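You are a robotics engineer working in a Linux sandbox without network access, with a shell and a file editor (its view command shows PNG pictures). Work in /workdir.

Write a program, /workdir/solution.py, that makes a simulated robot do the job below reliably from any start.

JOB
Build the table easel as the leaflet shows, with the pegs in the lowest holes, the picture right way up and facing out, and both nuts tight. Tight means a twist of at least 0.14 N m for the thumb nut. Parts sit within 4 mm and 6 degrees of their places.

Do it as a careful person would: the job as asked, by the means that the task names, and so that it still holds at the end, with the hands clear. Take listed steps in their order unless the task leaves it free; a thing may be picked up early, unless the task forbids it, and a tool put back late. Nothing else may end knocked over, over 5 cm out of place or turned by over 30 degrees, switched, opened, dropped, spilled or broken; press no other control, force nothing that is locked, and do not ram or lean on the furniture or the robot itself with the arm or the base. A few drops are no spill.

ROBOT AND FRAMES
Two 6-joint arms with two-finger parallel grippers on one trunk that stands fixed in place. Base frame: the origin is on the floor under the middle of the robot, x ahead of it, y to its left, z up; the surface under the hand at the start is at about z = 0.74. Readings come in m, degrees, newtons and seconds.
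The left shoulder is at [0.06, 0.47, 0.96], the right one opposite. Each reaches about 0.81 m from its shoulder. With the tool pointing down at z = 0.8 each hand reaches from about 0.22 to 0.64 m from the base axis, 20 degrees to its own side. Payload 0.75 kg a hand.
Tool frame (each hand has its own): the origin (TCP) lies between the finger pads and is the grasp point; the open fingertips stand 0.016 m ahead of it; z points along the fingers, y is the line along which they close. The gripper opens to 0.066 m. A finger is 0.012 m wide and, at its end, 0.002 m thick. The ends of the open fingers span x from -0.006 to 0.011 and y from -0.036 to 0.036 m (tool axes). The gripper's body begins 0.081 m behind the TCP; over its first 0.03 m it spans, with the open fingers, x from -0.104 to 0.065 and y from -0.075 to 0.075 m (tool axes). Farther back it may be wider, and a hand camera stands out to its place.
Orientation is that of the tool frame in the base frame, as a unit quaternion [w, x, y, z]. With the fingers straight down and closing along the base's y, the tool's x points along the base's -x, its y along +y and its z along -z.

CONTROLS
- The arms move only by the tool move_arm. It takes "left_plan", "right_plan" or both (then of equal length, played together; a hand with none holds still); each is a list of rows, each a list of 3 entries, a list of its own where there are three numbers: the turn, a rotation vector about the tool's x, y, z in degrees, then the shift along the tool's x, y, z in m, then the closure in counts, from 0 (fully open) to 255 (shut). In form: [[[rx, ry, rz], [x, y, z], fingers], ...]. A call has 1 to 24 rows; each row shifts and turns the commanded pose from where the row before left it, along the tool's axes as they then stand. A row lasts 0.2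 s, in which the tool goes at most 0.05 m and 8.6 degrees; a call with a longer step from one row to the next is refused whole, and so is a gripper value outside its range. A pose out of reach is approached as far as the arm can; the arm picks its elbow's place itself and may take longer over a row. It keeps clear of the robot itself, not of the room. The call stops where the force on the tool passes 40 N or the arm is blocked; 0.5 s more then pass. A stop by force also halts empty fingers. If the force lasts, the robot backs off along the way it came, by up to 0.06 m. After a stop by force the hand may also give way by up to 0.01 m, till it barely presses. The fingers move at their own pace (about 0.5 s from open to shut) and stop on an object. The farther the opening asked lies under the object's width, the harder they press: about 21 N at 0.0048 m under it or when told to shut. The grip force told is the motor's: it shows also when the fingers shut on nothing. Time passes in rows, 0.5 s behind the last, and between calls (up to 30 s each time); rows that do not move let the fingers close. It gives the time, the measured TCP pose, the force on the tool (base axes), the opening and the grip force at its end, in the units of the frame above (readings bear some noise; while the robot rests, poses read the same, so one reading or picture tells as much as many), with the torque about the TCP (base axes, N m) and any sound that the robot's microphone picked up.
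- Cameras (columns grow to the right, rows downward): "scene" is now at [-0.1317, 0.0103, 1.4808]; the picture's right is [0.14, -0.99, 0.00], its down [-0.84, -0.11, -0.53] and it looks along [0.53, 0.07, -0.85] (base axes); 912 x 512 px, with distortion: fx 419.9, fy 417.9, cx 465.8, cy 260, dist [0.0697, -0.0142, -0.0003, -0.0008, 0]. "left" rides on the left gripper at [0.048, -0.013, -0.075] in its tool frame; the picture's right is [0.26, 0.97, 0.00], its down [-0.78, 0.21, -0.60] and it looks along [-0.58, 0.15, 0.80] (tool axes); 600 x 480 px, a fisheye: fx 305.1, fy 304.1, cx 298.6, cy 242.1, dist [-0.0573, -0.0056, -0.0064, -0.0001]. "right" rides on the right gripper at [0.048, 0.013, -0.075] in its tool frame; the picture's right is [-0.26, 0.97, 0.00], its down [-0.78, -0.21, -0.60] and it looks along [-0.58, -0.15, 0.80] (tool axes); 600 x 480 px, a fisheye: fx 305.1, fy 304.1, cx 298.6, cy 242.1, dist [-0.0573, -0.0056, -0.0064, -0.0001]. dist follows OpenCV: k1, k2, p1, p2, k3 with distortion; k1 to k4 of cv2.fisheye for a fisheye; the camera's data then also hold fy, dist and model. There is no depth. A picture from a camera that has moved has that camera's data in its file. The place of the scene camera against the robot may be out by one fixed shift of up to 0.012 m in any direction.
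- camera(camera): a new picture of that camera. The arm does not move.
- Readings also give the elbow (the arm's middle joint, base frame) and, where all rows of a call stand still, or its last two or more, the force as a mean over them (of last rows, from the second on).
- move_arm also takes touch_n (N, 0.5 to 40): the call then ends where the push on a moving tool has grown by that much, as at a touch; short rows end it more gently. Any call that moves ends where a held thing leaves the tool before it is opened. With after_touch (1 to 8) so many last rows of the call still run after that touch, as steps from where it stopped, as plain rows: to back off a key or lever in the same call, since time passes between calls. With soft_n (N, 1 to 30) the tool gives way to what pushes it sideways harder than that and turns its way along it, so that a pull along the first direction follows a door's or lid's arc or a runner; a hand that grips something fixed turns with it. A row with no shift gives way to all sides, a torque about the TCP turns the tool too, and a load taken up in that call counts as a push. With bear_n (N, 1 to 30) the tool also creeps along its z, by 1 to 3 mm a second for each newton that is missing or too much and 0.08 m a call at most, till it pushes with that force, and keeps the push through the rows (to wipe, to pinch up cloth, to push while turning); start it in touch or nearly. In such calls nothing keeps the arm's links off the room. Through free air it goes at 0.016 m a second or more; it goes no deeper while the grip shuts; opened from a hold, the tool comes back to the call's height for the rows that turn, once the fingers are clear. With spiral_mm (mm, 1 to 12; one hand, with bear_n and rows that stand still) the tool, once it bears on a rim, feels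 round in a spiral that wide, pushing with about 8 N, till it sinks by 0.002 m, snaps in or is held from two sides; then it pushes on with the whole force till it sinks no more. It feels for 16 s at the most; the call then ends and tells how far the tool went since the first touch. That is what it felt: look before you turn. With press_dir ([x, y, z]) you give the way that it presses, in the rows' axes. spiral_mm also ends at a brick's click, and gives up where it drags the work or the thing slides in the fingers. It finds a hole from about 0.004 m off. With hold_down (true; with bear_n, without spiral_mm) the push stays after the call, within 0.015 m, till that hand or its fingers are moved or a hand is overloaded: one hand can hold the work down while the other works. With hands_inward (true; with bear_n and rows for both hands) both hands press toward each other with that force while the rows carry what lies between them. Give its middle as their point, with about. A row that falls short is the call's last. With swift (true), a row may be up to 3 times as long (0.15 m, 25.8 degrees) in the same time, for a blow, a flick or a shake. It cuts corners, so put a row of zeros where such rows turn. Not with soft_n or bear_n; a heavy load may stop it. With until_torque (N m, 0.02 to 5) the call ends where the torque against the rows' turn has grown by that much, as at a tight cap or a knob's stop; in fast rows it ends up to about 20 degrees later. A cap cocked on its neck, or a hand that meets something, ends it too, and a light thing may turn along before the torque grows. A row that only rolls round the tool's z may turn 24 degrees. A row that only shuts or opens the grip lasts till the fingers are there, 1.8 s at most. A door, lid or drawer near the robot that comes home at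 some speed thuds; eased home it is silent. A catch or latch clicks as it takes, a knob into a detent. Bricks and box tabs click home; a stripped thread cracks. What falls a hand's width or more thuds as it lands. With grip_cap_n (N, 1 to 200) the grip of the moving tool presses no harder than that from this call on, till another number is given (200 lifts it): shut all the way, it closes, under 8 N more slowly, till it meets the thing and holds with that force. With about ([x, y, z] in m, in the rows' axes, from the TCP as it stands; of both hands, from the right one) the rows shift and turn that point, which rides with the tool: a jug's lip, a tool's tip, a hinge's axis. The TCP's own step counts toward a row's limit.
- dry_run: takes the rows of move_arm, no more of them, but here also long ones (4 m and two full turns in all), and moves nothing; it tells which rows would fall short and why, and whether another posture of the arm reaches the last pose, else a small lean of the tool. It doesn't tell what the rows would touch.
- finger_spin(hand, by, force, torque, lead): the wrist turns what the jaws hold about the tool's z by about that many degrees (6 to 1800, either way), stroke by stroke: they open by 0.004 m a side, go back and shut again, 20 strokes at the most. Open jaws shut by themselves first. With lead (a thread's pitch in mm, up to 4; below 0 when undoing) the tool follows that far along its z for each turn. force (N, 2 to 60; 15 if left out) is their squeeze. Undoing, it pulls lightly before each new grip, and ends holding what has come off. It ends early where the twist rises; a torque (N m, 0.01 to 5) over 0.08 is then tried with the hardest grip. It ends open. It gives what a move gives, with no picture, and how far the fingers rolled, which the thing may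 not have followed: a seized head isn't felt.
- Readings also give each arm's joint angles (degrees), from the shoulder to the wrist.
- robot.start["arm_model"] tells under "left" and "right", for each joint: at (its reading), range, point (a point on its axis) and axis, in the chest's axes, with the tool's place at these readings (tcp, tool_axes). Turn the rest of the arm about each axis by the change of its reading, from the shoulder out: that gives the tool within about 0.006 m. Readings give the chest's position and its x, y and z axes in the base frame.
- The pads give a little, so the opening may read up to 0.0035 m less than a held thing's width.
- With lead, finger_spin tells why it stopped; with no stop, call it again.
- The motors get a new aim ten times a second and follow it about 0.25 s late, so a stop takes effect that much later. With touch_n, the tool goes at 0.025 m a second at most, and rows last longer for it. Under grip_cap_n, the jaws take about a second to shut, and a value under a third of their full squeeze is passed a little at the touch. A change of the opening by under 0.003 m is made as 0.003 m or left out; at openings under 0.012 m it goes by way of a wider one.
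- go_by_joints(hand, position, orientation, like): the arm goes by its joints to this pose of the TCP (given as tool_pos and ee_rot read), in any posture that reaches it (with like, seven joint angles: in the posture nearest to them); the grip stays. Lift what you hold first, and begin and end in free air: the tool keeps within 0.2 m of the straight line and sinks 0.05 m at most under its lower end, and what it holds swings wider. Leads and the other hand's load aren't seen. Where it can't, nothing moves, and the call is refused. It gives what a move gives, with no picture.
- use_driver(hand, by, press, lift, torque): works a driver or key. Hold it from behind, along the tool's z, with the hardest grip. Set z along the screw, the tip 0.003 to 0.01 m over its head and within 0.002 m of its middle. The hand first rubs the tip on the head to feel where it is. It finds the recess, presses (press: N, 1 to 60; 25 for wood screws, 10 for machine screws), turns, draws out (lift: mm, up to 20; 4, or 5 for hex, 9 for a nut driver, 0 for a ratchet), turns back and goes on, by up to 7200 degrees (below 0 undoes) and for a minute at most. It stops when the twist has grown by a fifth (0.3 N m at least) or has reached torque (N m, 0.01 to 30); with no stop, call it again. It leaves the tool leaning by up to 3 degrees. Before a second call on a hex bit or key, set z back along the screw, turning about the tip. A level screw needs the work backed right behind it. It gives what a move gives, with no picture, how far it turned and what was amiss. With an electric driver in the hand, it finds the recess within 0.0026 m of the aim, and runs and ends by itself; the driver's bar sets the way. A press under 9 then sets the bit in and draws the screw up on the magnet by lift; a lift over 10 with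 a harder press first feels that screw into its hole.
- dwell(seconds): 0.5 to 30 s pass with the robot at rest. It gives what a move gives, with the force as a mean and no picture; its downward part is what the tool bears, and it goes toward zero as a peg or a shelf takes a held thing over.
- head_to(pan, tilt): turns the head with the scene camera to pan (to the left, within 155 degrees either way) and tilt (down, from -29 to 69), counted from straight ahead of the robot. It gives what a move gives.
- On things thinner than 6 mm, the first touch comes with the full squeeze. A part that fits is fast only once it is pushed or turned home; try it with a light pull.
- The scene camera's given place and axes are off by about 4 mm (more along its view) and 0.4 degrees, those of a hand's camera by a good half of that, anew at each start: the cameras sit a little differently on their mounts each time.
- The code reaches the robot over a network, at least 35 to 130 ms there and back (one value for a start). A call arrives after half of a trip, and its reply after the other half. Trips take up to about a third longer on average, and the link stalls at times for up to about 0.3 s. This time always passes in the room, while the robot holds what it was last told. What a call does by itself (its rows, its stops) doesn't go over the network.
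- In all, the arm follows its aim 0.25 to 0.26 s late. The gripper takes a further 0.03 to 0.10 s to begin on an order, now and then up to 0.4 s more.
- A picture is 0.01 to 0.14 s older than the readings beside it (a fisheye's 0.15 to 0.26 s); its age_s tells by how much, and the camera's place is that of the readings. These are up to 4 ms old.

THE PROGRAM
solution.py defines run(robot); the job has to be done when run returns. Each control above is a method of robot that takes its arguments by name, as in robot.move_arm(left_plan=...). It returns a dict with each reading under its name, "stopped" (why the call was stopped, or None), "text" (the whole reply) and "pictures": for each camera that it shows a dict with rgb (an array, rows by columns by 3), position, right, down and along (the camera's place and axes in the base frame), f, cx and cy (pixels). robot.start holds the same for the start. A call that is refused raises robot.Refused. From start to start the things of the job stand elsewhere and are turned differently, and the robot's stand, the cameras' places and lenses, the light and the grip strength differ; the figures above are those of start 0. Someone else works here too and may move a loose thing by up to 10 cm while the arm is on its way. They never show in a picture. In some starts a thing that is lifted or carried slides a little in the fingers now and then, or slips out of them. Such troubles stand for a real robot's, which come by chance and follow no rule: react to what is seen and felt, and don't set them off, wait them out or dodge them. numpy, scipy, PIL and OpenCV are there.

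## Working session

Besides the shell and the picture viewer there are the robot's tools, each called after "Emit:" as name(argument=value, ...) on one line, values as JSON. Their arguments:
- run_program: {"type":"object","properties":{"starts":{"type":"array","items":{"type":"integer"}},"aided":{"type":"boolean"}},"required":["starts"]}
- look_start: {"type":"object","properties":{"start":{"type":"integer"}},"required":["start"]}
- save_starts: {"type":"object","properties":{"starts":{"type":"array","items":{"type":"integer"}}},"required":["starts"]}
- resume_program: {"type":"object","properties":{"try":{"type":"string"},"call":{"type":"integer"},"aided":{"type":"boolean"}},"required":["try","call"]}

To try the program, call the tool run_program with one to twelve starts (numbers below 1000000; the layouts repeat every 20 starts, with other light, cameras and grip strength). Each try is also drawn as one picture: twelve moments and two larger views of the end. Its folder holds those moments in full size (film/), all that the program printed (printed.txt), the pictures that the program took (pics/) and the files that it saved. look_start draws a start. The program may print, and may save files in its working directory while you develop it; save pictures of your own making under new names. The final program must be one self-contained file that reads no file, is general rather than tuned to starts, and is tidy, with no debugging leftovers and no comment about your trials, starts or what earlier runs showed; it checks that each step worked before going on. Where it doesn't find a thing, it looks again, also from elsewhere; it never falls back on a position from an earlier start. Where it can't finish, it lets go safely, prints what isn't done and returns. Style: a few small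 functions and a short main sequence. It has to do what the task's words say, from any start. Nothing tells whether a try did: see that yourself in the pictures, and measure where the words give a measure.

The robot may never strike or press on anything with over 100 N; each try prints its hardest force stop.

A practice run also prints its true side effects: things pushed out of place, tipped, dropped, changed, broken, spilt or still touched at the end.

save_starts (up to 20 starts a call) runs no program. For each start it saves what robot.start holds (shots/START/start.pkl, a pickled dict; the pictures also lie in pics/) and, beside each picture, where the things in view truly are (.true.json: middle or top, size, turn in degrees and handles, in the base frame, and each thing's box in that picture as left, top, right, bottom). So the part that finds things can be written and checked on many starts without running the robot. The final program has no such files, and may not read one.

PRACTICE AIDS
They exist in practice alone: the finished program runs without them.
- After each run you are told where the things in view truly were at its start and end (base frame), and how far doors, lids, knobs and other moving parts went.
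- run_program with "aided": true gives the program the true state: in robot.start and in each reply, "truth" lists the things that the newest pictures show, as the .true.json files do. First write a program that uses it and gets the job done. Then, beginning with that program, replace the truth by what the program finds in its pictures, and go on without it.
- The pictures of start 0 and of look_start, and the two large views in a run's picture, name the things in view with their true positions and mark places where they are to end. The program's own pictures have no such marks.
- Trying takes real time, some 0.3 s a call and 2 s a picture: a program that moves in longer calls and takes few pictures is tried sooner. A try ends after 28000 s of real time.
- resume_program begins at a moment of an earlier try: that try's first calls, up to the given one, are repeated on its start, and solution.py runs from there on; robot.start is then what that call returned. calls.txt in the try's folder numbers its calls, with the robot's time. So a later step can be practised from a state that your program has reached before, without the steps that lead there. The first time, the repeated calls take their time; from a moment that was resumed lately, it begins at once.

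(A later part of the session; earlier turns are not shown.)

```bash
cd /workdir/runs; for r in 031_start33 031_start34; do echo == $r; sed -n '/===== ledge/,$p' $r/log.txt | sed 's/array//g' | grep -v '  end\|  fk' | cut -c1-190 | head -100; done
```

```text
== 031_start33
[687 1105s] ===== ledge Mon Dec 28 15:09:36 2026 cpu 243 rss 295
[687 1105s] plan ledge 30.4 [('right', ([-10.,   1.,   6.]), ([ 0. ,  0.3, -1. ])), ('left', ([-10.,  87.,   8.]), ([ 0. , -1. , -0.3]))]
[696 1141s] look ['r'] ledge 0.94
[699 1145s] look ['r'] ledge 0.97
[709 1156s] look ['r'] ledge 0.94
[721 1181s] look ['l', 'r'] ledge 0.81
[725 1185s] look ['l', 'r'] ledge 0.81
[733 1195s] look ['l'] ledge 0.71
[748 1238s] look ['l', 'r'] base 0.60 easel 0.60 up0 0.63 up1 0.80 ledge 0.74
[748 1238s]    seen 195.8 [-9.6   2.83] [10.86 -0.15 -1.7 ] base [42.71 -4.17 -0.1 ]
[756 1246s] look ['l', 'r'] base 0.60 easel 0.60 up0 0.58 up1 0.57 ledge 0.79
[756 1246s]    seen 187.8 [-0.91  6.04] [6.69 0.55 1.3 ] base [43.44 -6.67 -1.48]
[762 1254s]    at 202.4 [0.17 0.61]
[766 1256s] look ['l', 'r'] base 0.76 easel 0.60 up0 0.29 up1 0.36 ledge 0.86
[766 1256s]    seen 183.5 [-18.76  -5.82] [4.22 0.28 0.33] base [62.66  1.57 -2.33]
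[766 1256s] in mount: it pushes the easel along h 183.5
[767 1261s] TROUBLE it pushes the easel along
[781 1283s] look ['l', 'r'] ledge 0.88
[784 1293s] TROUBLE no grasp serves
[794 1307s] look ['l', 'r'] ledge 0.87
[802 1332s] look ['l'] ledge 0.94
[820 1362s] look ['l', 'r'] ledge 0.42
[829 1386s] look ['l'] 
[833 1392s] look ['l'] 
[833 1392s] locate ledge 0.91 [118.56 311.86  -0.16   0.03  -0.02  20.83]
[833 1392s] plan ledge 1010.3 [('left', ([-10.,  88.,   6.]), ([ 0. , -0.5, -0.9]))]
[838 1409s] look ['l'] ledge 0.87
[842 1413s] look ['l'] ledge 0.94
[848 1420s] look ['l'] ledge 0.95
[848 1420s] TROUBLE it has to be laid elsewhere first
[859 1441s] look ['l', 'r'] ledge 0.92
[862 1452s] TROUBLE no grasp serves
[872 1468s] look ['l', 'r'] ledge 0.91
[880 1491s] look ['l'] ledge 0.87
[898 1522s] look ['l', 'r'] ledge 0.90
[898 1522s] plan ledge 1006.4 [('left', ([-10., -15.,   6.]), ([ 0.,  0., -1.]))]
[906 1541s] look ['l'] ledge 0.90
[909 1544s] look ['l'] ledge 0.91
[915 1551s] look ['l'] ledge 0.88
[915 1551s] TROUBLE it has to be laid elsewhere first
[925 1566s] look ['l', 'r'] ledge 0.89
[928 1576s] TROUBLE no grasp serves
[938 1589s] look ['l', 'r'] ledge 0.89
[945 1606s] look ['l'] ledge 0.81
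[962 1637s] look ['l', 'r'] ledge 0.96
[962 1637s] plan ledge 1005.0 [('left', ([-10.,   0.,   6.]), ([ 0.,  0., -1.]))]
[971 1664s] look ['l'] ledge 0.88
[974 1667s] look ['l'] ledge 0.93
[980 1674s] look ['l'] ledge 0.85
[980 1674s] TROUBLE it has to be laid elsewhere first
[990 1690s] look ['l', 'r'] ledge 0.84
[993 1701s] TROUBLE no grasp serves
[993 1701s] GAVE UP the ledge could not be put in
[999 1708s] look ['l'] ledge 0.88
[1009 1723s] done Mon Dec 28 15:23:46 2026
== 031_start34
[355 608s] ===== ledge Mon Dec 28 14:56:27 2026 cpu 150 rss 305
[355 608s] plan ledge 25.1 [('right', ([-10.,   0.,   6.]), ([ 0.,  0., -1.])), ('left', ([-10.,  27.,   8.]), ([ 0. , -1. , -0.3]))]
[363 647s] look ['r'] ledge 0.99
[367 651s] look ['r'] ledge 0.95
[374 659s] look ['r'] ledge 0.93
[385 685s] look ['l', 'r'] ledge 0.81
[389 689s] look ['l', 'r'] ledge 0.75
[398 700s] look ['l'] ledge 0.91
[414 745s] look ['l', 'r'] base 0.90 easel 0.87 up0 0.79 up1 0.85 ledge 0.90
[414 745s]    seen 221.9 [2.06 1.49] [ 0.97 -0.59 -0.69] base [32.98 -1.03  0.87]
[419 750s] look ['l', 'r'] base 0.90 easel 0.84 up0 0.85 up1 0.88 ledge 0.88
[419 750s]    seen 201.1 [ 0.98 -3.24] [ 1.42 -0.17 -0.91] base [32.87 -1.16  0.88]
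[423 755s]    at 200.0 [0.03 0.88]
[427 756s] look ['l', 'r'] base 0.90 easel 0.87 up0 0.89 up1 0.89 ledge 0.90
[427 756s]    seen 191.5 [0.75 0.73] [ 0.27 -0.21 -0.57] base [33.19 -1.06  0.89]
[431 760s] look ['l', 'r'] base 0.91 easel 0.88 up0 0.93 up1 0.88 ledge 0.90
[431 760s]    seen 184.1 [1.18 0.57] [ 0.65 -0.    0.15] base [33.18 -1.21  0.88]
[435 763s] look ['l', 'r'] base 0.90 easel 0.84 up0 0.81 up1 0.86 ledge 0.87
[435 763s]    seen 177.5 [ 0.77 -0.64] [-0.72 -0.17 -0.57] base [33.15 -1.39  0.86]
[439 767s] look ['l', 'r'] base 0.91 easel 0.84 up0 0.78 up1 0.87 ledge 0.86
[439 767s]    seen 176.1 [ 1.65 -0.23] [ 1.06 -1.34  0.03] base [32.85 -1.06  0.85]
[443 771s] look ['l', 'r'] base 0.90 easel 0.88 up0 0.82 up1 0.87 ledge 0.88
[443 771s]    seen 175.9 [ 1.55 -0.1 ] [ 1.01 -0.27 -0.15] base [32.97 -1.11  0.88]
[447 774s] look ['l', 'r'] base 0.90 easel 0.86 up0 0.85 up1 0.87 ledge 0.88
[447 774s]    seen 175.8 [ 1.27 -0.17] [ 0.9  -0.17 -0.25] base [33.33 -0.96  0.89]
[451 777s] look ['l', 'r'] base 0.90 easel 0.88 up0 0.85 up1 0.86 ledge 0.87
[451 777s]    seen 175.9 [ 0.63 -0.04] [ 1.02 -0.21 -0.16] base [33.28 -1.04  0.84]
[455 781s] look ['l', 'r'] base 0.90 easel 0.89 up0 0.88 up1 0.85 ledge 0.89
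[455 781s]    seen 175.7 [0.03 0.22] [ 1.   -0.58  0.01] base [33.29 -1.23  0.84]
[459 784s] look ['l', 'r'] base 0.91 easel 0.87 up0 0.89 up1 0.88 ledge 0.87
[459 784s]    seen 175.7 [-1.55  0.25] [ 1.05 -0.71 -0.54] base [33.36 -1.13  0.88]
[459 784s] in mount: it binds h 175.7
[460 788s] TROUBLE it binds
[474 810s] look ['l', 'r'] ledge 0.91
[477 819s] plan ledge 6.1 [('left', ([-11.,  27.,   7.]), ([ 0. , -1. , -0.2]))]
[487 834s] look ['l', 'r'] base 0.84 easel 0.91 up0 0.86 up1 0.87 ledge 0.91
[487 834s]    seen 224.4 [-3.61  2.22] [-0.18 -0.49 -2.02] base [32.71 -1.08  0.54]
[492 838s] look ['l', 'r'] base 0.87 easel 0.87 up0 0.84 up1 0.89 ledge 0.89
[492 838s]    seen 200.4 [ 0.28 -0.53] [ 0.29  0.14 -0.33] base [32.73 -1.16  0.65]
[492 838s]    at 200.4 [ 0.28 -0.53]
[496 842s] look ['l', 'r'] base 0.88 easel 0.87 up0 0.80 up1 0.89 ledge 0.90
[496 842s]    seen 189.8 [-1.16  0.07] [0.63 0.1  0.05] base [33.09 -1.06  0.67]
[500 845s] look ['l', 'r'] base 0.85 easel 0.88 up0 0.79 up1 0.89 ledge 0.90
[500 845s]    seen 181.4 [0.23 1.75] [ 0.42  0.18 -0.33] base [33.04 -1.    0.61]
[504 848s] look ['l', 'r'] base 0.85 easel 0.86 up0 0.80 up1 0.90 ledge 0.89
[504 848s]    seen 164.5 [0.78 0.14] [ 0.74  0.49 -0.26] base [33.01 -1.13  0.67]
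[508 852s] look ['l', 'r'] base 0.87 easel 0.86 up0 0.74 up1 0.85 ledge 0.89
[508 852s]    seen 136.3 [-0.29  0.14] [ 0.33  0.24 -0.17] base [32.94 -1.16  0.68]
[512 858s] look ['l', 'r'] base 0.84 easel 0.82 up0 0.77 up1 0.84 ledge 0.85
[512 858s]    seen 89.2 [-0.14  0.24] [ 0.57  0.34 -0.31] base [32.56 -1.03  0.5 ]
[516 862s] look ['l', 'r'] base 0.87 easel 0.77 up0 0.81 up1 0.90 ledge 0.90
[516 862s]    seen 40.7 [-0.23  0.07] [ 0.6   0.64 -0.08] base [32.4  -1.07  0.49]
[520 867s] look ['l', 'r'] base 0.85 easel 0.81 up0 0.80 up1 0.87 ledge 0.85
[520 867s]    seen 0.8 [0.03 0.08] [-0.91  0.5  -0.14] base [32.57 -1.44  0.44]
[525 873s] look ['l', 'r'] base 0.86 easel 0.81 up0 0.80 up1 0.86 ledge 0.87
[525 873s] final 0.1 [-0.1   0.02  0.  ] [ 0.14 -1.82  0.01] base [32.51 -1.4   0.17 -0.03  0.09  0.55]
[525 873s] ===== canvas Mon Dec 28 15:04:47 2026 cpu 221 rss 305
[525 873s] plan canvas 16.0 [('right', ([  0., -77., 110.]), ([ 0. ,  0.9, -0.5]))]
[534 895s] look ['r'] canvas 0.92
[538 899s] look ['r'] canvas 0.90
[545 907s] look ['r'] canvas 0.73
[557 939s] look ['l', 'r'] base 0.87 easel 0.87 up0 0.89 up1 0.65 canvas 0.77
[557 939s]    seen 40.9 [-15.56  -2.09] [-0.58 -0.77  0.3 ] base [32.67 -1.52  0.62]
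[565 947s] look ['l', 'r'] base 0.88 easel 0.85 up0 0.76 up1 0.62 canvas 0.79
[565 947s]    seen 12.8 [-0.56 -0.35] [-0.21  0.26 -0.54] base [32.85 -1.55  0.64]
[567 950s]    at 11.6 [-0.62  0.58]
[571 952s] look ['l', 'r'] base 0.89 easel 0.92 up0 0.84 up1 0.80 canvas 0.77
[571 952s]    seen 4.0 [-0.13  0.14] [-0.06 -0.38 -1.02] base [32.88 -1.49  0.69]
[577 957s] look ['l', 'r'] base 0.89 easel 0.93 up0 0.82 up1 0.77 canvas 0.77
[577 957s]    seen 5.2 [0.63 0.27] [-0.03 -0.08 -0.23] base [32.73 -1.43  0.67]
[586 964s] look ['l', 'r'] base 0.88 easel 0.90 up0 0.84 up1 0.67 canvas 0.72
[586 964s]    seen -0.5 [ 0.71 -0.5 ] [ 0.52 -0.04 -0.32] base [32.85 -1.3   0.71]
[591 970s] look ['l', 'r'] base 0.92 easel 0.92 up0 0.83 up1 0.74 canvas 0.80
[591 970s] final 0.0 [ 0.27 -0.49  0.  ] [-0.14  0.34 -0.33] base [32.79 -1.46  0.13 -0.03  0.08  0.64]
[591 970s] ===== clamp Mon Dec 28 15:07:13 2026 cpu 238 rss 305
[591 970s] plan clamp 16.8 [('right', ([ -8., -28.,   5.]), ([ 0. ,  0.8, -0.6]))]
[600 995s] look ['r'] clamp 0.96
[603 998s] look ['r'] clamp 0.94
[610 1007s] look ['r'] clamp 0.86
[611 1011s] !! stopped in row 5 (right hand): the held thing left the tool; the commanded pose is now the measured one ['stopped in row 5 (right hand): the held thing left the tool; the comm
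[611 1011s] TROUBLE the right arm fell short: stopped in row 5 (right hand): the held thing left the tool; the commanded pose is now the measured one
[621 1028s] look ['r'] 
[626 1036s] look ['r'] 
[626 1036s] locate clamp 0.82 [  24.29 -261.01    7.5    -0.36   16.73   -6.27]
[626 1036s] TROUBLE no grasp serves
[644 1091s] look ['l', 'r'] clamp 0.80
[644 1091s] TROUBLE no grasp serves
[665 1142s] look ['l', 'r'] clamp 0.78
[665 1142s] TROUBLE no grasp serves
[688 1197s] look ['l', 'r'] clamp 0.80
[688 1197s] TROUBLE no grasp serves
[710 1248s] look ['l', 'r'] clamp 0.82
[710 1248s] TROUBLE no grasp serves
[731 1295s] look ['l', 'r'] clamp 0.85
[731 1295s] TROUBLE no grasp serves
[752 1345s] look ['l', 'r'] clamp 0.88
[752 1345s] TROUBLE no grasp serves
[752 1345s] GAVE UP the clamp bar could not be put in
[760 1370s] done Mon Dec 28 15:14:20 2026
```

```bash
cd /workdir; wc -l src/*.py; cat src/a_geo.py src/b_shapes.py src/c_see.py
```

```text
  101 src/a_geo.py
   96 src/b_shapes.py
  245 src/c_see.py
  252 src/d_move.py
   96 src/e_world.py
  149 src/f_find.py
  120 src/g_plan.py
  137 src/h_hand.py
  221 src/i_fit.py
  192 src/j_nut.py
  123 src/k_main.py
 1732 total
"""Builds the table easel with two arms.

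Lengths are in mm and angles in degrees. Every part, link and camera is a Frame whose pose is
refined by matching its model's edges to the pictures; this also calibrates the arms.
"""
from collections import namedtuple
from contextlib import suppress
from functools import cached_property
from itertools import groupby, product

import cv2
import numpy as np
from scipy.spatial import ConvexHull
from scipy.spatial.transform import Rotation

inv, norm = np.linalg.inv, np.linalg.norm
X, Y, Z = np.eye(3)
RAD = np.pi / 180
rng = np.random.default_rng(0)


class Trouble(Exception):
    """A step did not work."""


# ---------------------------------------------------------------- geometry

def pose(shift=(0, 0, 0), spin=(0, 0, 0)):
    T = np.eye(4)
    T[:3, :3] = cv2.Rodrigues(np.asarray(spin, float) * RAD)[0]
    T[:3, 3] = shift
    return T


def turn(spin):
    return pose(spin=spin)


def spin_of(T):
    return Rotation.from_matrix(T[:3, :3]).as_rotvec() / RAD


def at(T, points):
    return np.asarray(points, float) @ T[:3, :3].T + T[:3, 3]


def unit(v):
    return v / norm(v, axis=-1, keepdims=True)


def aimed(origin, z, y):
    """The pose at origin with this z axis and a y axis as near as can be to the given one."""
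    T = pose(origin)
    z = unit(np.asarray(z, float))
    x = unit(np.cross(y, z))
    T[:3, :3] = np.c_[x, np.cross(z, x), z]
    return T


def line(A, B, pace):
    """Poses on the straight way from A to B, at most pace mm (or half as many degrees) apart."""
    spin, shift = spin_of(inv(A) @ B), B[:3, 3] - A[:3, 3]
    n = int(max(norm(shift), 2 * norm(spin)) / pace) + 1
    return [pose(shift * k / n) @ A @ turn(spin * k / n) for k in range(1, n + 1)]


# ---------------------------------------------------------------- kinematics

LINKS = [((0, 0, 0), Z), ((0, 0, 0), Y), ((59.55, 0, 300), Y), ((0, 0, 300), Z), ((0, 0, 0), Y), ((0, 0, 199.7), Z)]
LOW, HIGH = np.array([[-120, -60, 8, -168, 10, -168], [120, 66, 150, 168, 121, 168]], float)


def chain(shoulder, q):
    """The poses of an arm's six links; the last is the tool."""
    poses = [shoulder]
    for (offset, axis), angle in zip(LINKS, q):
        poses.append(poses[-1] @ pose(offset, axis * angle))
    return poses[1:]


def jacobian(poses, point):
    """How a point of the tool shifts, and how the tool turns, with each joint."""
    axes = np.array([T[:3, :3] @ axis for T, (_, axis) in zip(poses, LINKS)])
    return np.cross(axes, [point - T[:3, 3] for T in poses]).T * RAD, axes.T


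def inverse(T):
    """Joint angles (elbow up, wrist unflipped) for a tool pose in the shoulder's frame, or None."""
    (upper, _), (fore, _), (hand, _) = LINKS[2], LINKS[3], LINKS[5]
    wrist, a, b = T[:3, 3] - hand[2] * T[:3, 2], norm(upper), fore[2]
    cosine = (wrist @ wrist - a * a - b * b) / (2 * a * b)
    if abs(cosine) > 1:
        return None
    bend, crank = np.arccos(cosine), np.arctan2(upper[0], upper[2])
    lean = np.arctan2(np.hypot(*wrist[:2]), wrist[2]) - np.arctan2(b * np.sin(bend), a + b * cosine)
    q = np.array([np.arctan2(wrist[1], wrist[0]), lean - crank, bend + crank]) / RAD
    R = (turn(Z * q[0]) @ turn(Y * (q[1] + q[2]))).T @ T
    wrist = np.arctan2([R[1, 2], np.hypot(R[0, 2], R[1, 2]), R[2, 1]], [R[0, 2], R[2, 2], -R[2, 0]])
    return np.r_[q, wrist / RAD]


# ---------------------------------------------------------------- shapes

def box(x, y, z):
    return np.array(list(product(x, y, z)), float)


def ring(radius, z, n=24):
    angle = (np.arange(n) + 0.5) * 2 * np.pi / n
    return np.c_[radius * np.cos(angle), radius * np.sin(angle), np.full(n, z)]


def drum(radius, z0, z1, n=24):
    return np.vstack([ring(radius, z0, n), ring(radius, z1, n)])


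def square(side, z):
    return ring(side / 2 ** 0.5, z, 4)


def pair(points, y=60):
    return [points + Y * y, points - Y * y]


class Shape:
    """Convex solids and the outlines of their holes, sampled along the edges. Of a black shape only the contour shows."""

    def __init__(self, solids, holes=(), spacing=3.0, black=False):
        self.solids, self.black, edges = [], black, []
        for corners in solids:
            hull = ConvexHull(corners)
            self.solids.append(np.unique(hull.equations.round(4), axis=0))
            for f, g in ((f, g) for f, row in enumerate(hull.neighbors) for g in row if g > f):
                ends = corners[np.intersect1d(hull.simplices[f], hull.simplices[g])]
                if hull.equations[f, :3] @ hull.equations[g, :3] < 0.999:
                    edges.append((*ends, *hull.equations[[f, g], :3], 0))
        for rim in holes:
            normal = unit(np.cross(rim[1] - rim[0], rim[2] - rim[1]))
            edges += [(a, b, normal, normal, 1) for a, b in zip(rim, np.roll(rim, 1, 0))]
        samples = []
        for a, b, left, right, hole in edges:
            n = max(1, round(norm(b - a) * (1 + hole) / spacing))
            samples += [(a + (b - a) * (k + 0.5) / n, unit(b - a), left, right, X * hole) for k in range(n)]
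        self.points, self.along, self.left, self.right, hole = np.array(samples).transpose(1, 0, 2)
        self.hole = hole[:, 0] > 0
        self.rounded = ((self.left * self.right).sum(1) > 0.8) & ~self.hole | black
        self.bare = sum((self.points @ s[:, :3].T + s[:, 3]).max(1) < 0.2 for s in self.solids) == 1
        self.corners = np.vstack(solids)
        self.probes = np.vstack([self.points[::2], self.corners])
        self.middle = (self.corners.min(0) + self.corners.max(0)) / 2

    def outline(self, eye):
        """Which samples lie on an edge that faces the eye."""
        sight = unit(eye - self.points)
        a, b = (sight * self.left).sum(1), (sight * self.right).sum(1)
        return self.bare & np.where(self.rounded, a * b < 0, np.maximum(a, b) > 0.02 + 0.23 * self.hole)


def finger(side, levels):
    """A piece of a finger from its cross sections (z, x range, y range)."""
    return np.vstack([box(x, np.multiply(y, side), [z]) for z, x, y in levels])


BEAM = pose((16.3, 0, 51.4), Y * 8)
MORTISE_DEPTH, PEG_HOLE, SHOULDER, STUD_TIP = 37.1, 66.8, 250.4, 272.0
BASE = Shape(pair(box((-115, 115), (-10, 10), (0, 29.3)), 100.2)
             + [box((-110, -50), (-90.2, 90.2), (2, 20.7)), box((85.6, 110), (-90.2, 90.2), (4.5, 23.4)),
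                at(BEAM, box((-20, 20), (-90.2, 90.2), (-45.5, 0)))],
             [ring(23.4, 20.7) - X * 80] + [at(BEAM, rim) for rim in pair(square(16.9, 0))])
UPRIGHT = Shape([np.vstack([square(16, 0), square(16, 238.4), square(9.6, SHOULDER)]), drum(2.9, SHOULDER, STUD_TIP, 12)],
                [at(pose(Z * (PEG_HOLE + 25 * k), Y * face), ring(3.2, 8, 12)) for k in range(3) for face in (90, -90)])
PEG = Shape([np.vstack([drum(7.2, 0, 18), drum(8, 0.8, 17.2)]), np.vstack([drum(2.95, -24.2, 0, 12), ring(2.15, -25, 12)])],
            spacing=2, black=True)
LEDGE = Shape([box((-36.8, 16.2), (-105, 105), (0, 16)), box((-36.8, -30.4), (-105, 105), (16, 25))],
              pair(square(17.5, 16)) + pair(square(17.5, 0)[::-1]))
CLAMP = Shape([box((-33, 16), (-85, 85), (0, 13.5)), box((-33, -27), (-85, 85), (-6.5, 0))],
              pair(square(17.5, 13.5)) + pair(square(17.5, 0)[::-1]))
RAIL = Shape([box((-11, 11), (-80, 80), (0, 12))], pair(ring(4.2, 12, 12)) + pair(ring(4.2, 0, 12)[::-1]))
CANVAS = Shape([box((-7.5, 7.5), (-89, 89), (0, 127))])
NUT = Shape([drum(13.9, 5, 15), drum(8.1, 0, 5)], [ring(3.25, 15, 12), ring(3.25, 0, 12)[::-1]], spacing=2)
POT = Shape([np.vstack([ring(21.1, 0), ring(23.3, 46)])])
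BOARD = Shape([box((-160, 160), (-400, 400), (-9, 0)), box((37, 53), (265, 365), (0.5, 40))]
              + [box((x - 6, x + 6), (145, 235), (0.5, 12)) for x in (60, -80)]
              + [box((x - 3.8, x + 3.8), (-325, -205), (0.5, 14)) for x in (112.3, 137.7)]
              + [rest - Y * 265 for rest in pair(box((45.7, 74.3), (-6, 6), (0.5, 9)), 35)], spacing=5)
TIP, KNUCKLE = (16.4, (-1.4, 9.1), (0, 0.6)), (-38, (-20.2, 19.7), (5.1, 25.3))
FINGERS = [Shape([finger(side, [TIP, KNUCKLE])]) for side in (1, -1)]
KNUCKLES = [Shape([finger(side, [KNUCKLE, (-46, (-24, 27), (5, 28)), (-60, (-26, 29), (6, 28))]),
                   finger(side, [(-60, (-18, 20), (5.5, 26)), (-74, (-18, 20), (5.5, 26))])], spacing=8) for side in (1, -1)]
PALM = Shape([box((-24, 27), (-76, 76), (-106, -74)), drum(38, -232, -106, 8),
              np.vstack([box([-90], (-28, 28), [-91]), box([-108], (-28, 28), (-108, -125)),
                         box((-75, -25), (-28, 28), [-142]), box([-25], (-28, 28), [-106])])], spacing=10)
STALK = Shape([box((27, 64), (-11, 11), (-94, -68))], spacing=8)
UPPER_ARM = Shape([box((-30, 60), (-30, 30), (0, 320))], spacing=20)
FOREARM = Shape([box((-28, 28), (-32, 32), (0, 300))], spacing=15)


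# ---------------------------------------------------------------- estimation

BLURS = (6, 3.5, 2, 1.2)


class Frame:
    """A pose relative to a parent. All frames share one vector of errors and its covariance."""
    every, error, cov = [], np.zeros(0), np.zeros((0, 0))

    def __init__(self, parent, nominal, sigma=0, shape=None):
        self.slot, self.shape = slice(len(Frame.error), len(Frame.error) + 6), shape
        Frame.every.append(self)
        Frame.error, Frame.cov = np.pad(Frame.error, (0, 6)), np.pad(Frame.cov, (0, 6))
        self.put(parent, nominal, sigma)

    def put(self, parent, nominal, sigma):
        self.parent, self.nominal = parent, nominal
        self.forget(0, sigma)

    def lay(self, parent, nominal, sigma):
        """The same, with sigma along the parent's axes and about the shape's middle."""
        self.put(parent, nominal, 0)
        back, middle = nominal[:3, :3].T, self.shape.middle
        root = np.block([[back, np.cross(middle, back.T).T * RAD], [np.zeros((3, 3)), back]]) * sigma
        Frame.cov[self.slot, self.slot] = root @ root.T

    def rebase(self):
        """Takes the present estimate as the nominal pose."""
        self.nominal = self.nominal @ self.offset
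        Frame.error[self.slot] = 0

    def forget(self, kept, sigma=0):
        """Keeps only this share of what is known about the frame's error."""
        kept = np.ones(6) * kept
        Frame.error[self.slot] *= kept
        Frame.cov[self.slot] *= kept[:, None]
        Frame.cov[:, self.slot] *= kept
        self.loosen(np.sqrt(1 - kept ** 2) * sigma)

    def loosen(self, sigma):
        Frame.cov[self.slot, self.slot] += np.diag(np.ones(6) * np.square(sigma))

    @property
    def offset(self):
        return pose(*Frame.error[self.slot].reshape(2, 3))

    @property
    def T(self):
        return (self.parent.T if self.parent else np.eye(4)) @ self.nominal @ self.offset

    def lever(self):
        """The frame's shift (at the world's origin) and spin for a unit of each error."""
        lever = self.parent.lever() if self.parent else np.zeros((6, len(Frame.error)))
        R, origin = self.T[:3, :3], self.T[:3, 3]
        lever[:, self.slot] = np.block([[R, np.cross(origin, R.T).T * RAD], [np.zeros((3, 3)), R]])
        return lever


def planes(placed):
    """The faces of (shape, pose) pairs in the world, and where each solid's faces begin."""
    solids = [faces @ inv(T) for shape, T in placed for faces in shape.solids]
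    return np.vstack(solids).astype(np.float32), np.cumsum([0] + [len(s) for s in solids[:-1]])


def hidden(points, eye, faces, starts):
    """Which points have a solid between them and the eye."""
    a = (faces @ np.r_[eye, 1] + 0.4)[:, None].astype(np.float32)
    b = faces[:, :3] @ points.T.astype(np.float32) + faces[:, 3:] + 0.4
    crossing = a / (a - b + 1e-9)
    enter = np.maximum.reduceat(np.where(a > 0, np.where(b < 0, crossing, 2), 0), starts)
    leave = np.minimum.reduceat(np.where((a <= 0) & (b > 0), crossing, 1), starts)
    return (enter < leave).any(0)


def camera_pose(picture):
    return aimed(np.multiply(picture["position"], 1000), picture["along"], picture["down"])


class View:
    """A picture, with the camera that took it and the robot's links that may block it."""

    def __init__(self, picture, eye, blockers):
        self.picture, self.eye, self.blockers, self.fixed = picture, eye, blockers, None
        self.size = np.array(picture["rgb"].shape[1::-1])

    @cached_property
    def image(self):
        return cv2.GaussianBlur((self.picture["rgb"].astype(np.float32) / 255) ** 1.8, (0, 0), 0.7)

    @cached_property
    def ridges(self):
        """For each blur and each of eight directions, how much stronger the edges are than around them."""
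        gx, gy = (cv2.Sobel(self.image ** 0.6, -1, *order) / 8 for order in ((1, 0), (0, 1)))
        xx, xy, yy = (np.einsum("ijk,ijk->ij", a, b) for a, b in ((gx, gx), (gx, gy), (gy, gy)))
        angles, maps = np.arange(8, dtype=np.float32) * np.pi / 8, {}
        rises = [np.sqrt(abs(xx * c * c + 2 * xy * c * s + yy * s * s)) for c, s in zip(np.cos(angles), np.sin(angles))]
        for blur in BLURS:
            smooth = [cv2.GaussianBlur(250 * rise / (rise + 0.03), (0, 0), blur) for rise in rises]
            maps[blur] = np.stack([(m - cv2.blur(m, (int(5 * blur) * 2 + 1,) * 2)).clip(-127, 127).astype(np.int8) for m in smooth])
        return maps

    def fix(self):
        """Keeps the view usable after the arms have moved."""
        self.fixed = self.eye.T, [(link.shape, link.T) for link in self.blockers]
        return self

    @property
    def T(self):
        return self.fixed[0] if self.fixed else self.eye.T

    def project(self, points):
        p, (x, y, z) = self.picture, np.moveaxis(at(inv(self.T), points), -1, 0)
        d, r = p["dist"], np.hypot(x, y) + 1e-9
        angle = np.minimum(np.arctan2(r, z), 1.3)
        if p.get("model") == "fisheye":
            scale = angle * np.polyval([*d[::-1], 1], angle ** 2) / r
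        else:
            scale = np.tan(angle) * np.polyval([d[4], d[1], d[0], 1], np.tan(angle) ** 2) / r
        return np.stack([p["f"] * x * scale + p["cx"], p["fy"] * y * scale + p["cy"]], -1)

    def shows(self, points, others):
        """Which points are in the picture and not hidden by the robot or the other (shape, pose) pairs."""
        pixels, T = self.project(points), self.T
        ok = ((pixels > 4) & (pixels < self.size - 5)).all(1) & (unit(points - T[:3, 3]) @ T[:3, 2] > 0.55)
        links = self.fixed[1] if self.fixed else [(link.shape, link.T) for link in self.blockers]
        ok[ok] = ~hidden(points[ok], T[:3, 3], *planes(links + others))
        return ok

    def edges(self, bodies, scene):
        """For each body in view, the indices of its visible edge samples. A black one does not show before the robot."""
        others, found = [(body.shape, body.T) for body in scene], {}
        facing = [np.flatnonzero(body.shape.outline(at(inv(body.T), self.T[:3, 3]))) for body in bodies]
        shown = self.shows(np.vstack([at(b.T, b.shape.points[k]) for b, k in zip(bodies, facing)]), others)
        for body, k, ok in zip(bodies, facing, np.split(shown, np.cumsum([len(k) for k in facing]))):
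            if body.shape.black:
                ok &= self.shows(1.6 * at(body.T, body.shape.points[k]) - 0.6 * self.T[:3, 3], [])
            if ok.sum() > 4:
                found[body] = k[ok]
        return found

    def predict(self, body, k):
        """Pixels of edge samples, the edges' normals, and how the pixels move with the errors."""
        T = body.T
        points = at(T, body.shape.points[k])
        pixels = self.project(points)
        slope = np.stack([self.project(points + 0.01 * axis) - pixels for axis in (X, Y, Z)], 2) * 100
        normals = unit(np.einsum("nij,nj->ni", slope, body.shape.along[k] @ T[:3, :3].T))[:, ::-1] * (1, -1)
        lever = body.lever() - (0 if self.fixed else self.eye.lever())
        return pixels, normals, np.concatenate([slope, np.cross(points[:, None], slope) * RAD], 2), lever

    def nearest_edges(self, pixels, normals, reach):
        """How far along each normal the nearest edge lies, and how clear it is (0 to 1)."""
        across, colours = np.arange(-reach - 1.5, reach + 2)[:, None] * normals[:, None], 0
        for aside in (-1.2, 0, 1.2):
            spots = ((pixels + aside * normals[:, ::-1] * (1, -1))[:, None] + across).astype(np.float32)
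            colours = colours + cv2.remap(self.image, spots, None, cv2.INTER_LINEAR, borderMode=cv2.BORDER_REPLICATE) / 3
        rise = norm(np.diff(colours, axis=1), axis=2)
        a, b, c = rise[:, :-2], rise[:, 1:-1], rise[:, 2:]
        offset = np.arange(-reach, reach + 1) + np.clip(0.5 * (a - c) / np.minimum(a - 2 * b + c, -1e-6), -0.5, 0.5)
        contrast = b / (colours[:, 1:-2] + colours[:, 2:-1] + 0.01).mean(2) ** 0.45
        clear = np.where((b >= a) & (b > c) & (contrast > 0.013), contrast / (contrast + 0.045), 0)
        best = np.arange(len(pixels)), (clear * np.exp(-(offset / reach) ** 2)).argmax(1)
        return offset[best], clear[best]

    def edge_strength(self, pixels, normals, blur):
        """How much the edges across these normals stand out at these pixels."""
        direction = np.rint(np.arctan2(normals[..., 1], normals[..., 0]) / np.pi * 8).astype(int) % 8
        u, v = (np.rint(pixels[..., k].clip(0, self.size[k] - 1)).astype(np.int16) for k in (0, 1))
        return self.ridges[blur][direction, v, u]


def search(views, bodies, scene):
    """Sets the errors to the random draw that best lays the bodies' edges on those in the pictures."""
    prior, basis = Frame.error.copy(), None
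    for blur in BLURS + BLURS[-1:]:
        samples = []
        for view in views:
            found = view.edges(bodies, scene)
            share = 350 / len(views) / max(1, sum(map(len, found.values())))
            for body, k in found.items():
                pixels, normals, slope, lever = view.predict(body, rng.permutation(k)[:int(len(k) * share) + 1])
                samples.append((view, pixels, normals, slope @ lever))
        if not samples:
            return
        if basis is None:
            variance, axes = np.linalg.eigh(Frame.cov)
            root, motion = axes * np.sqrt(variance.clip(0)), np.vstack([s[3] for s in samples])
            _, spread, axes = np.linalg.svd(np.vstack(motion @ root) / len(motion) ** 0.5, full_matrices=False)
            if spread[0] < 1.2:
                return
            basis, spread = root @ axes[spread > 0.4].T, spread[spread > 0.4]
            draws, best = np.zeros((1, len(spread))), 0
        if blur > 2 and blur > spread[0]:
            continue
        jitter = 1.1 if len(draws) == 1 else np.minimum(0.4, 1.3 * blur / spread) * rng.uniform(0.2, 1, (2000, 1))
        noise = rng.normal(size=(8000 if len(draws) == 1 else 2000, len(spread))) * jitter
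        draws = np.vstack([draws, draws[rng.integers(len(draws), size=len(noise))] + noise])
        steps = (draws - best).astype(np.float32)
        score = sum(view.edge_strength(np.float32(pixels) + np.tensordot(steps, np.float32(motion @ basis), (1, 2)), normals, blur).sum(1)
                    for view, pixels, normals, motion in samples)
        draws = draws[np.argsort(0.004 * score.max() * (draws ** 2).sum(1) - score)[:20]]
        best = draws[0]
        Frame.error = prior + basis @ best


def fit(views, bodies, scene):
    """Updates all frames from the pictures. Gives each body's share of matched edges and their number."""
    prior = Frame.error.copy()
    search(views, bodies, scene)
    for reach in (4, 3, 2, 2):
        info, pull, tally = 0 * Frame.cov, 0 * prior, {body: np.zeros(2) for body in bodies}
        for view in views:
            for body, k in view.edges(bodies, scene).items():
                pixels, normals, slope, lever = view.predict(body, k)
                miss, clear = view.nearest_edges(pixels, normals, reach)
                matched = (abs(miss) < reach / 2) & (clear > 0)
                tally[body] += matched.sum(), len(k)
                weight = clear / (1 + (3 * miss / reach) ** 2) * (matched.mean() > 0.3)
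                weight *= min(1, 30 / (weight.sum() + 1e-9)) / (reach / 4) ** 2
                rows = np.einsum("ni,nij->nj", normals, slope)
                info += lever.T @ (rows.T * weight @ rows) @ lever
                pull += lever.T @ (rows.T @ (weight * miss))
        cov = np.linalg.solve(np.eye(len(prior)) + Frame.cov @ info, Frame.cov)
        Frame.error = prior + cov @ (pull + info @ (Frame.error - prior))
    Frame.cov = (cov + cov.T) / 2
    return {body: (hits / max(n, 1), n) for body, (hits, n) in tally.items()}


def refit(views, bodies, scene, doubts):
    """Fits bodies whose frames may have moved by these sigmas or, if that fits clearly better, by some times more.
    Gives their matched share; a poor match changes nothing."""
    start, results = (Frame.error.copy(), Frame.cov.copy()), []
    for scale in (1, 3, 8):
        Frame.error, Frame.cov = map(np.copy, start)
        for frame, sigma in doubts:
            frame.loosen(np.multiply(sigma, scale))
        prior = Frame.error.copy(), Frame.cov.copy()
        shares, counts = np.transpose(list(fit(views, bodies, scene).values()))
        share = (shares @ counts + 6) / (counts.sum() + 10)
        if scale == 1 or share > 0.68:
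            results.append((share - 0.04 * scale ** 0.5, share, (Frame.error, Frame.cov) if share > 0.45 else prior))
        if share > 0.76 or not doubts:
            break
    _, share, (Frame.error, Frame.cov) = max(results, key=lambda result: result[0])
    return share
```

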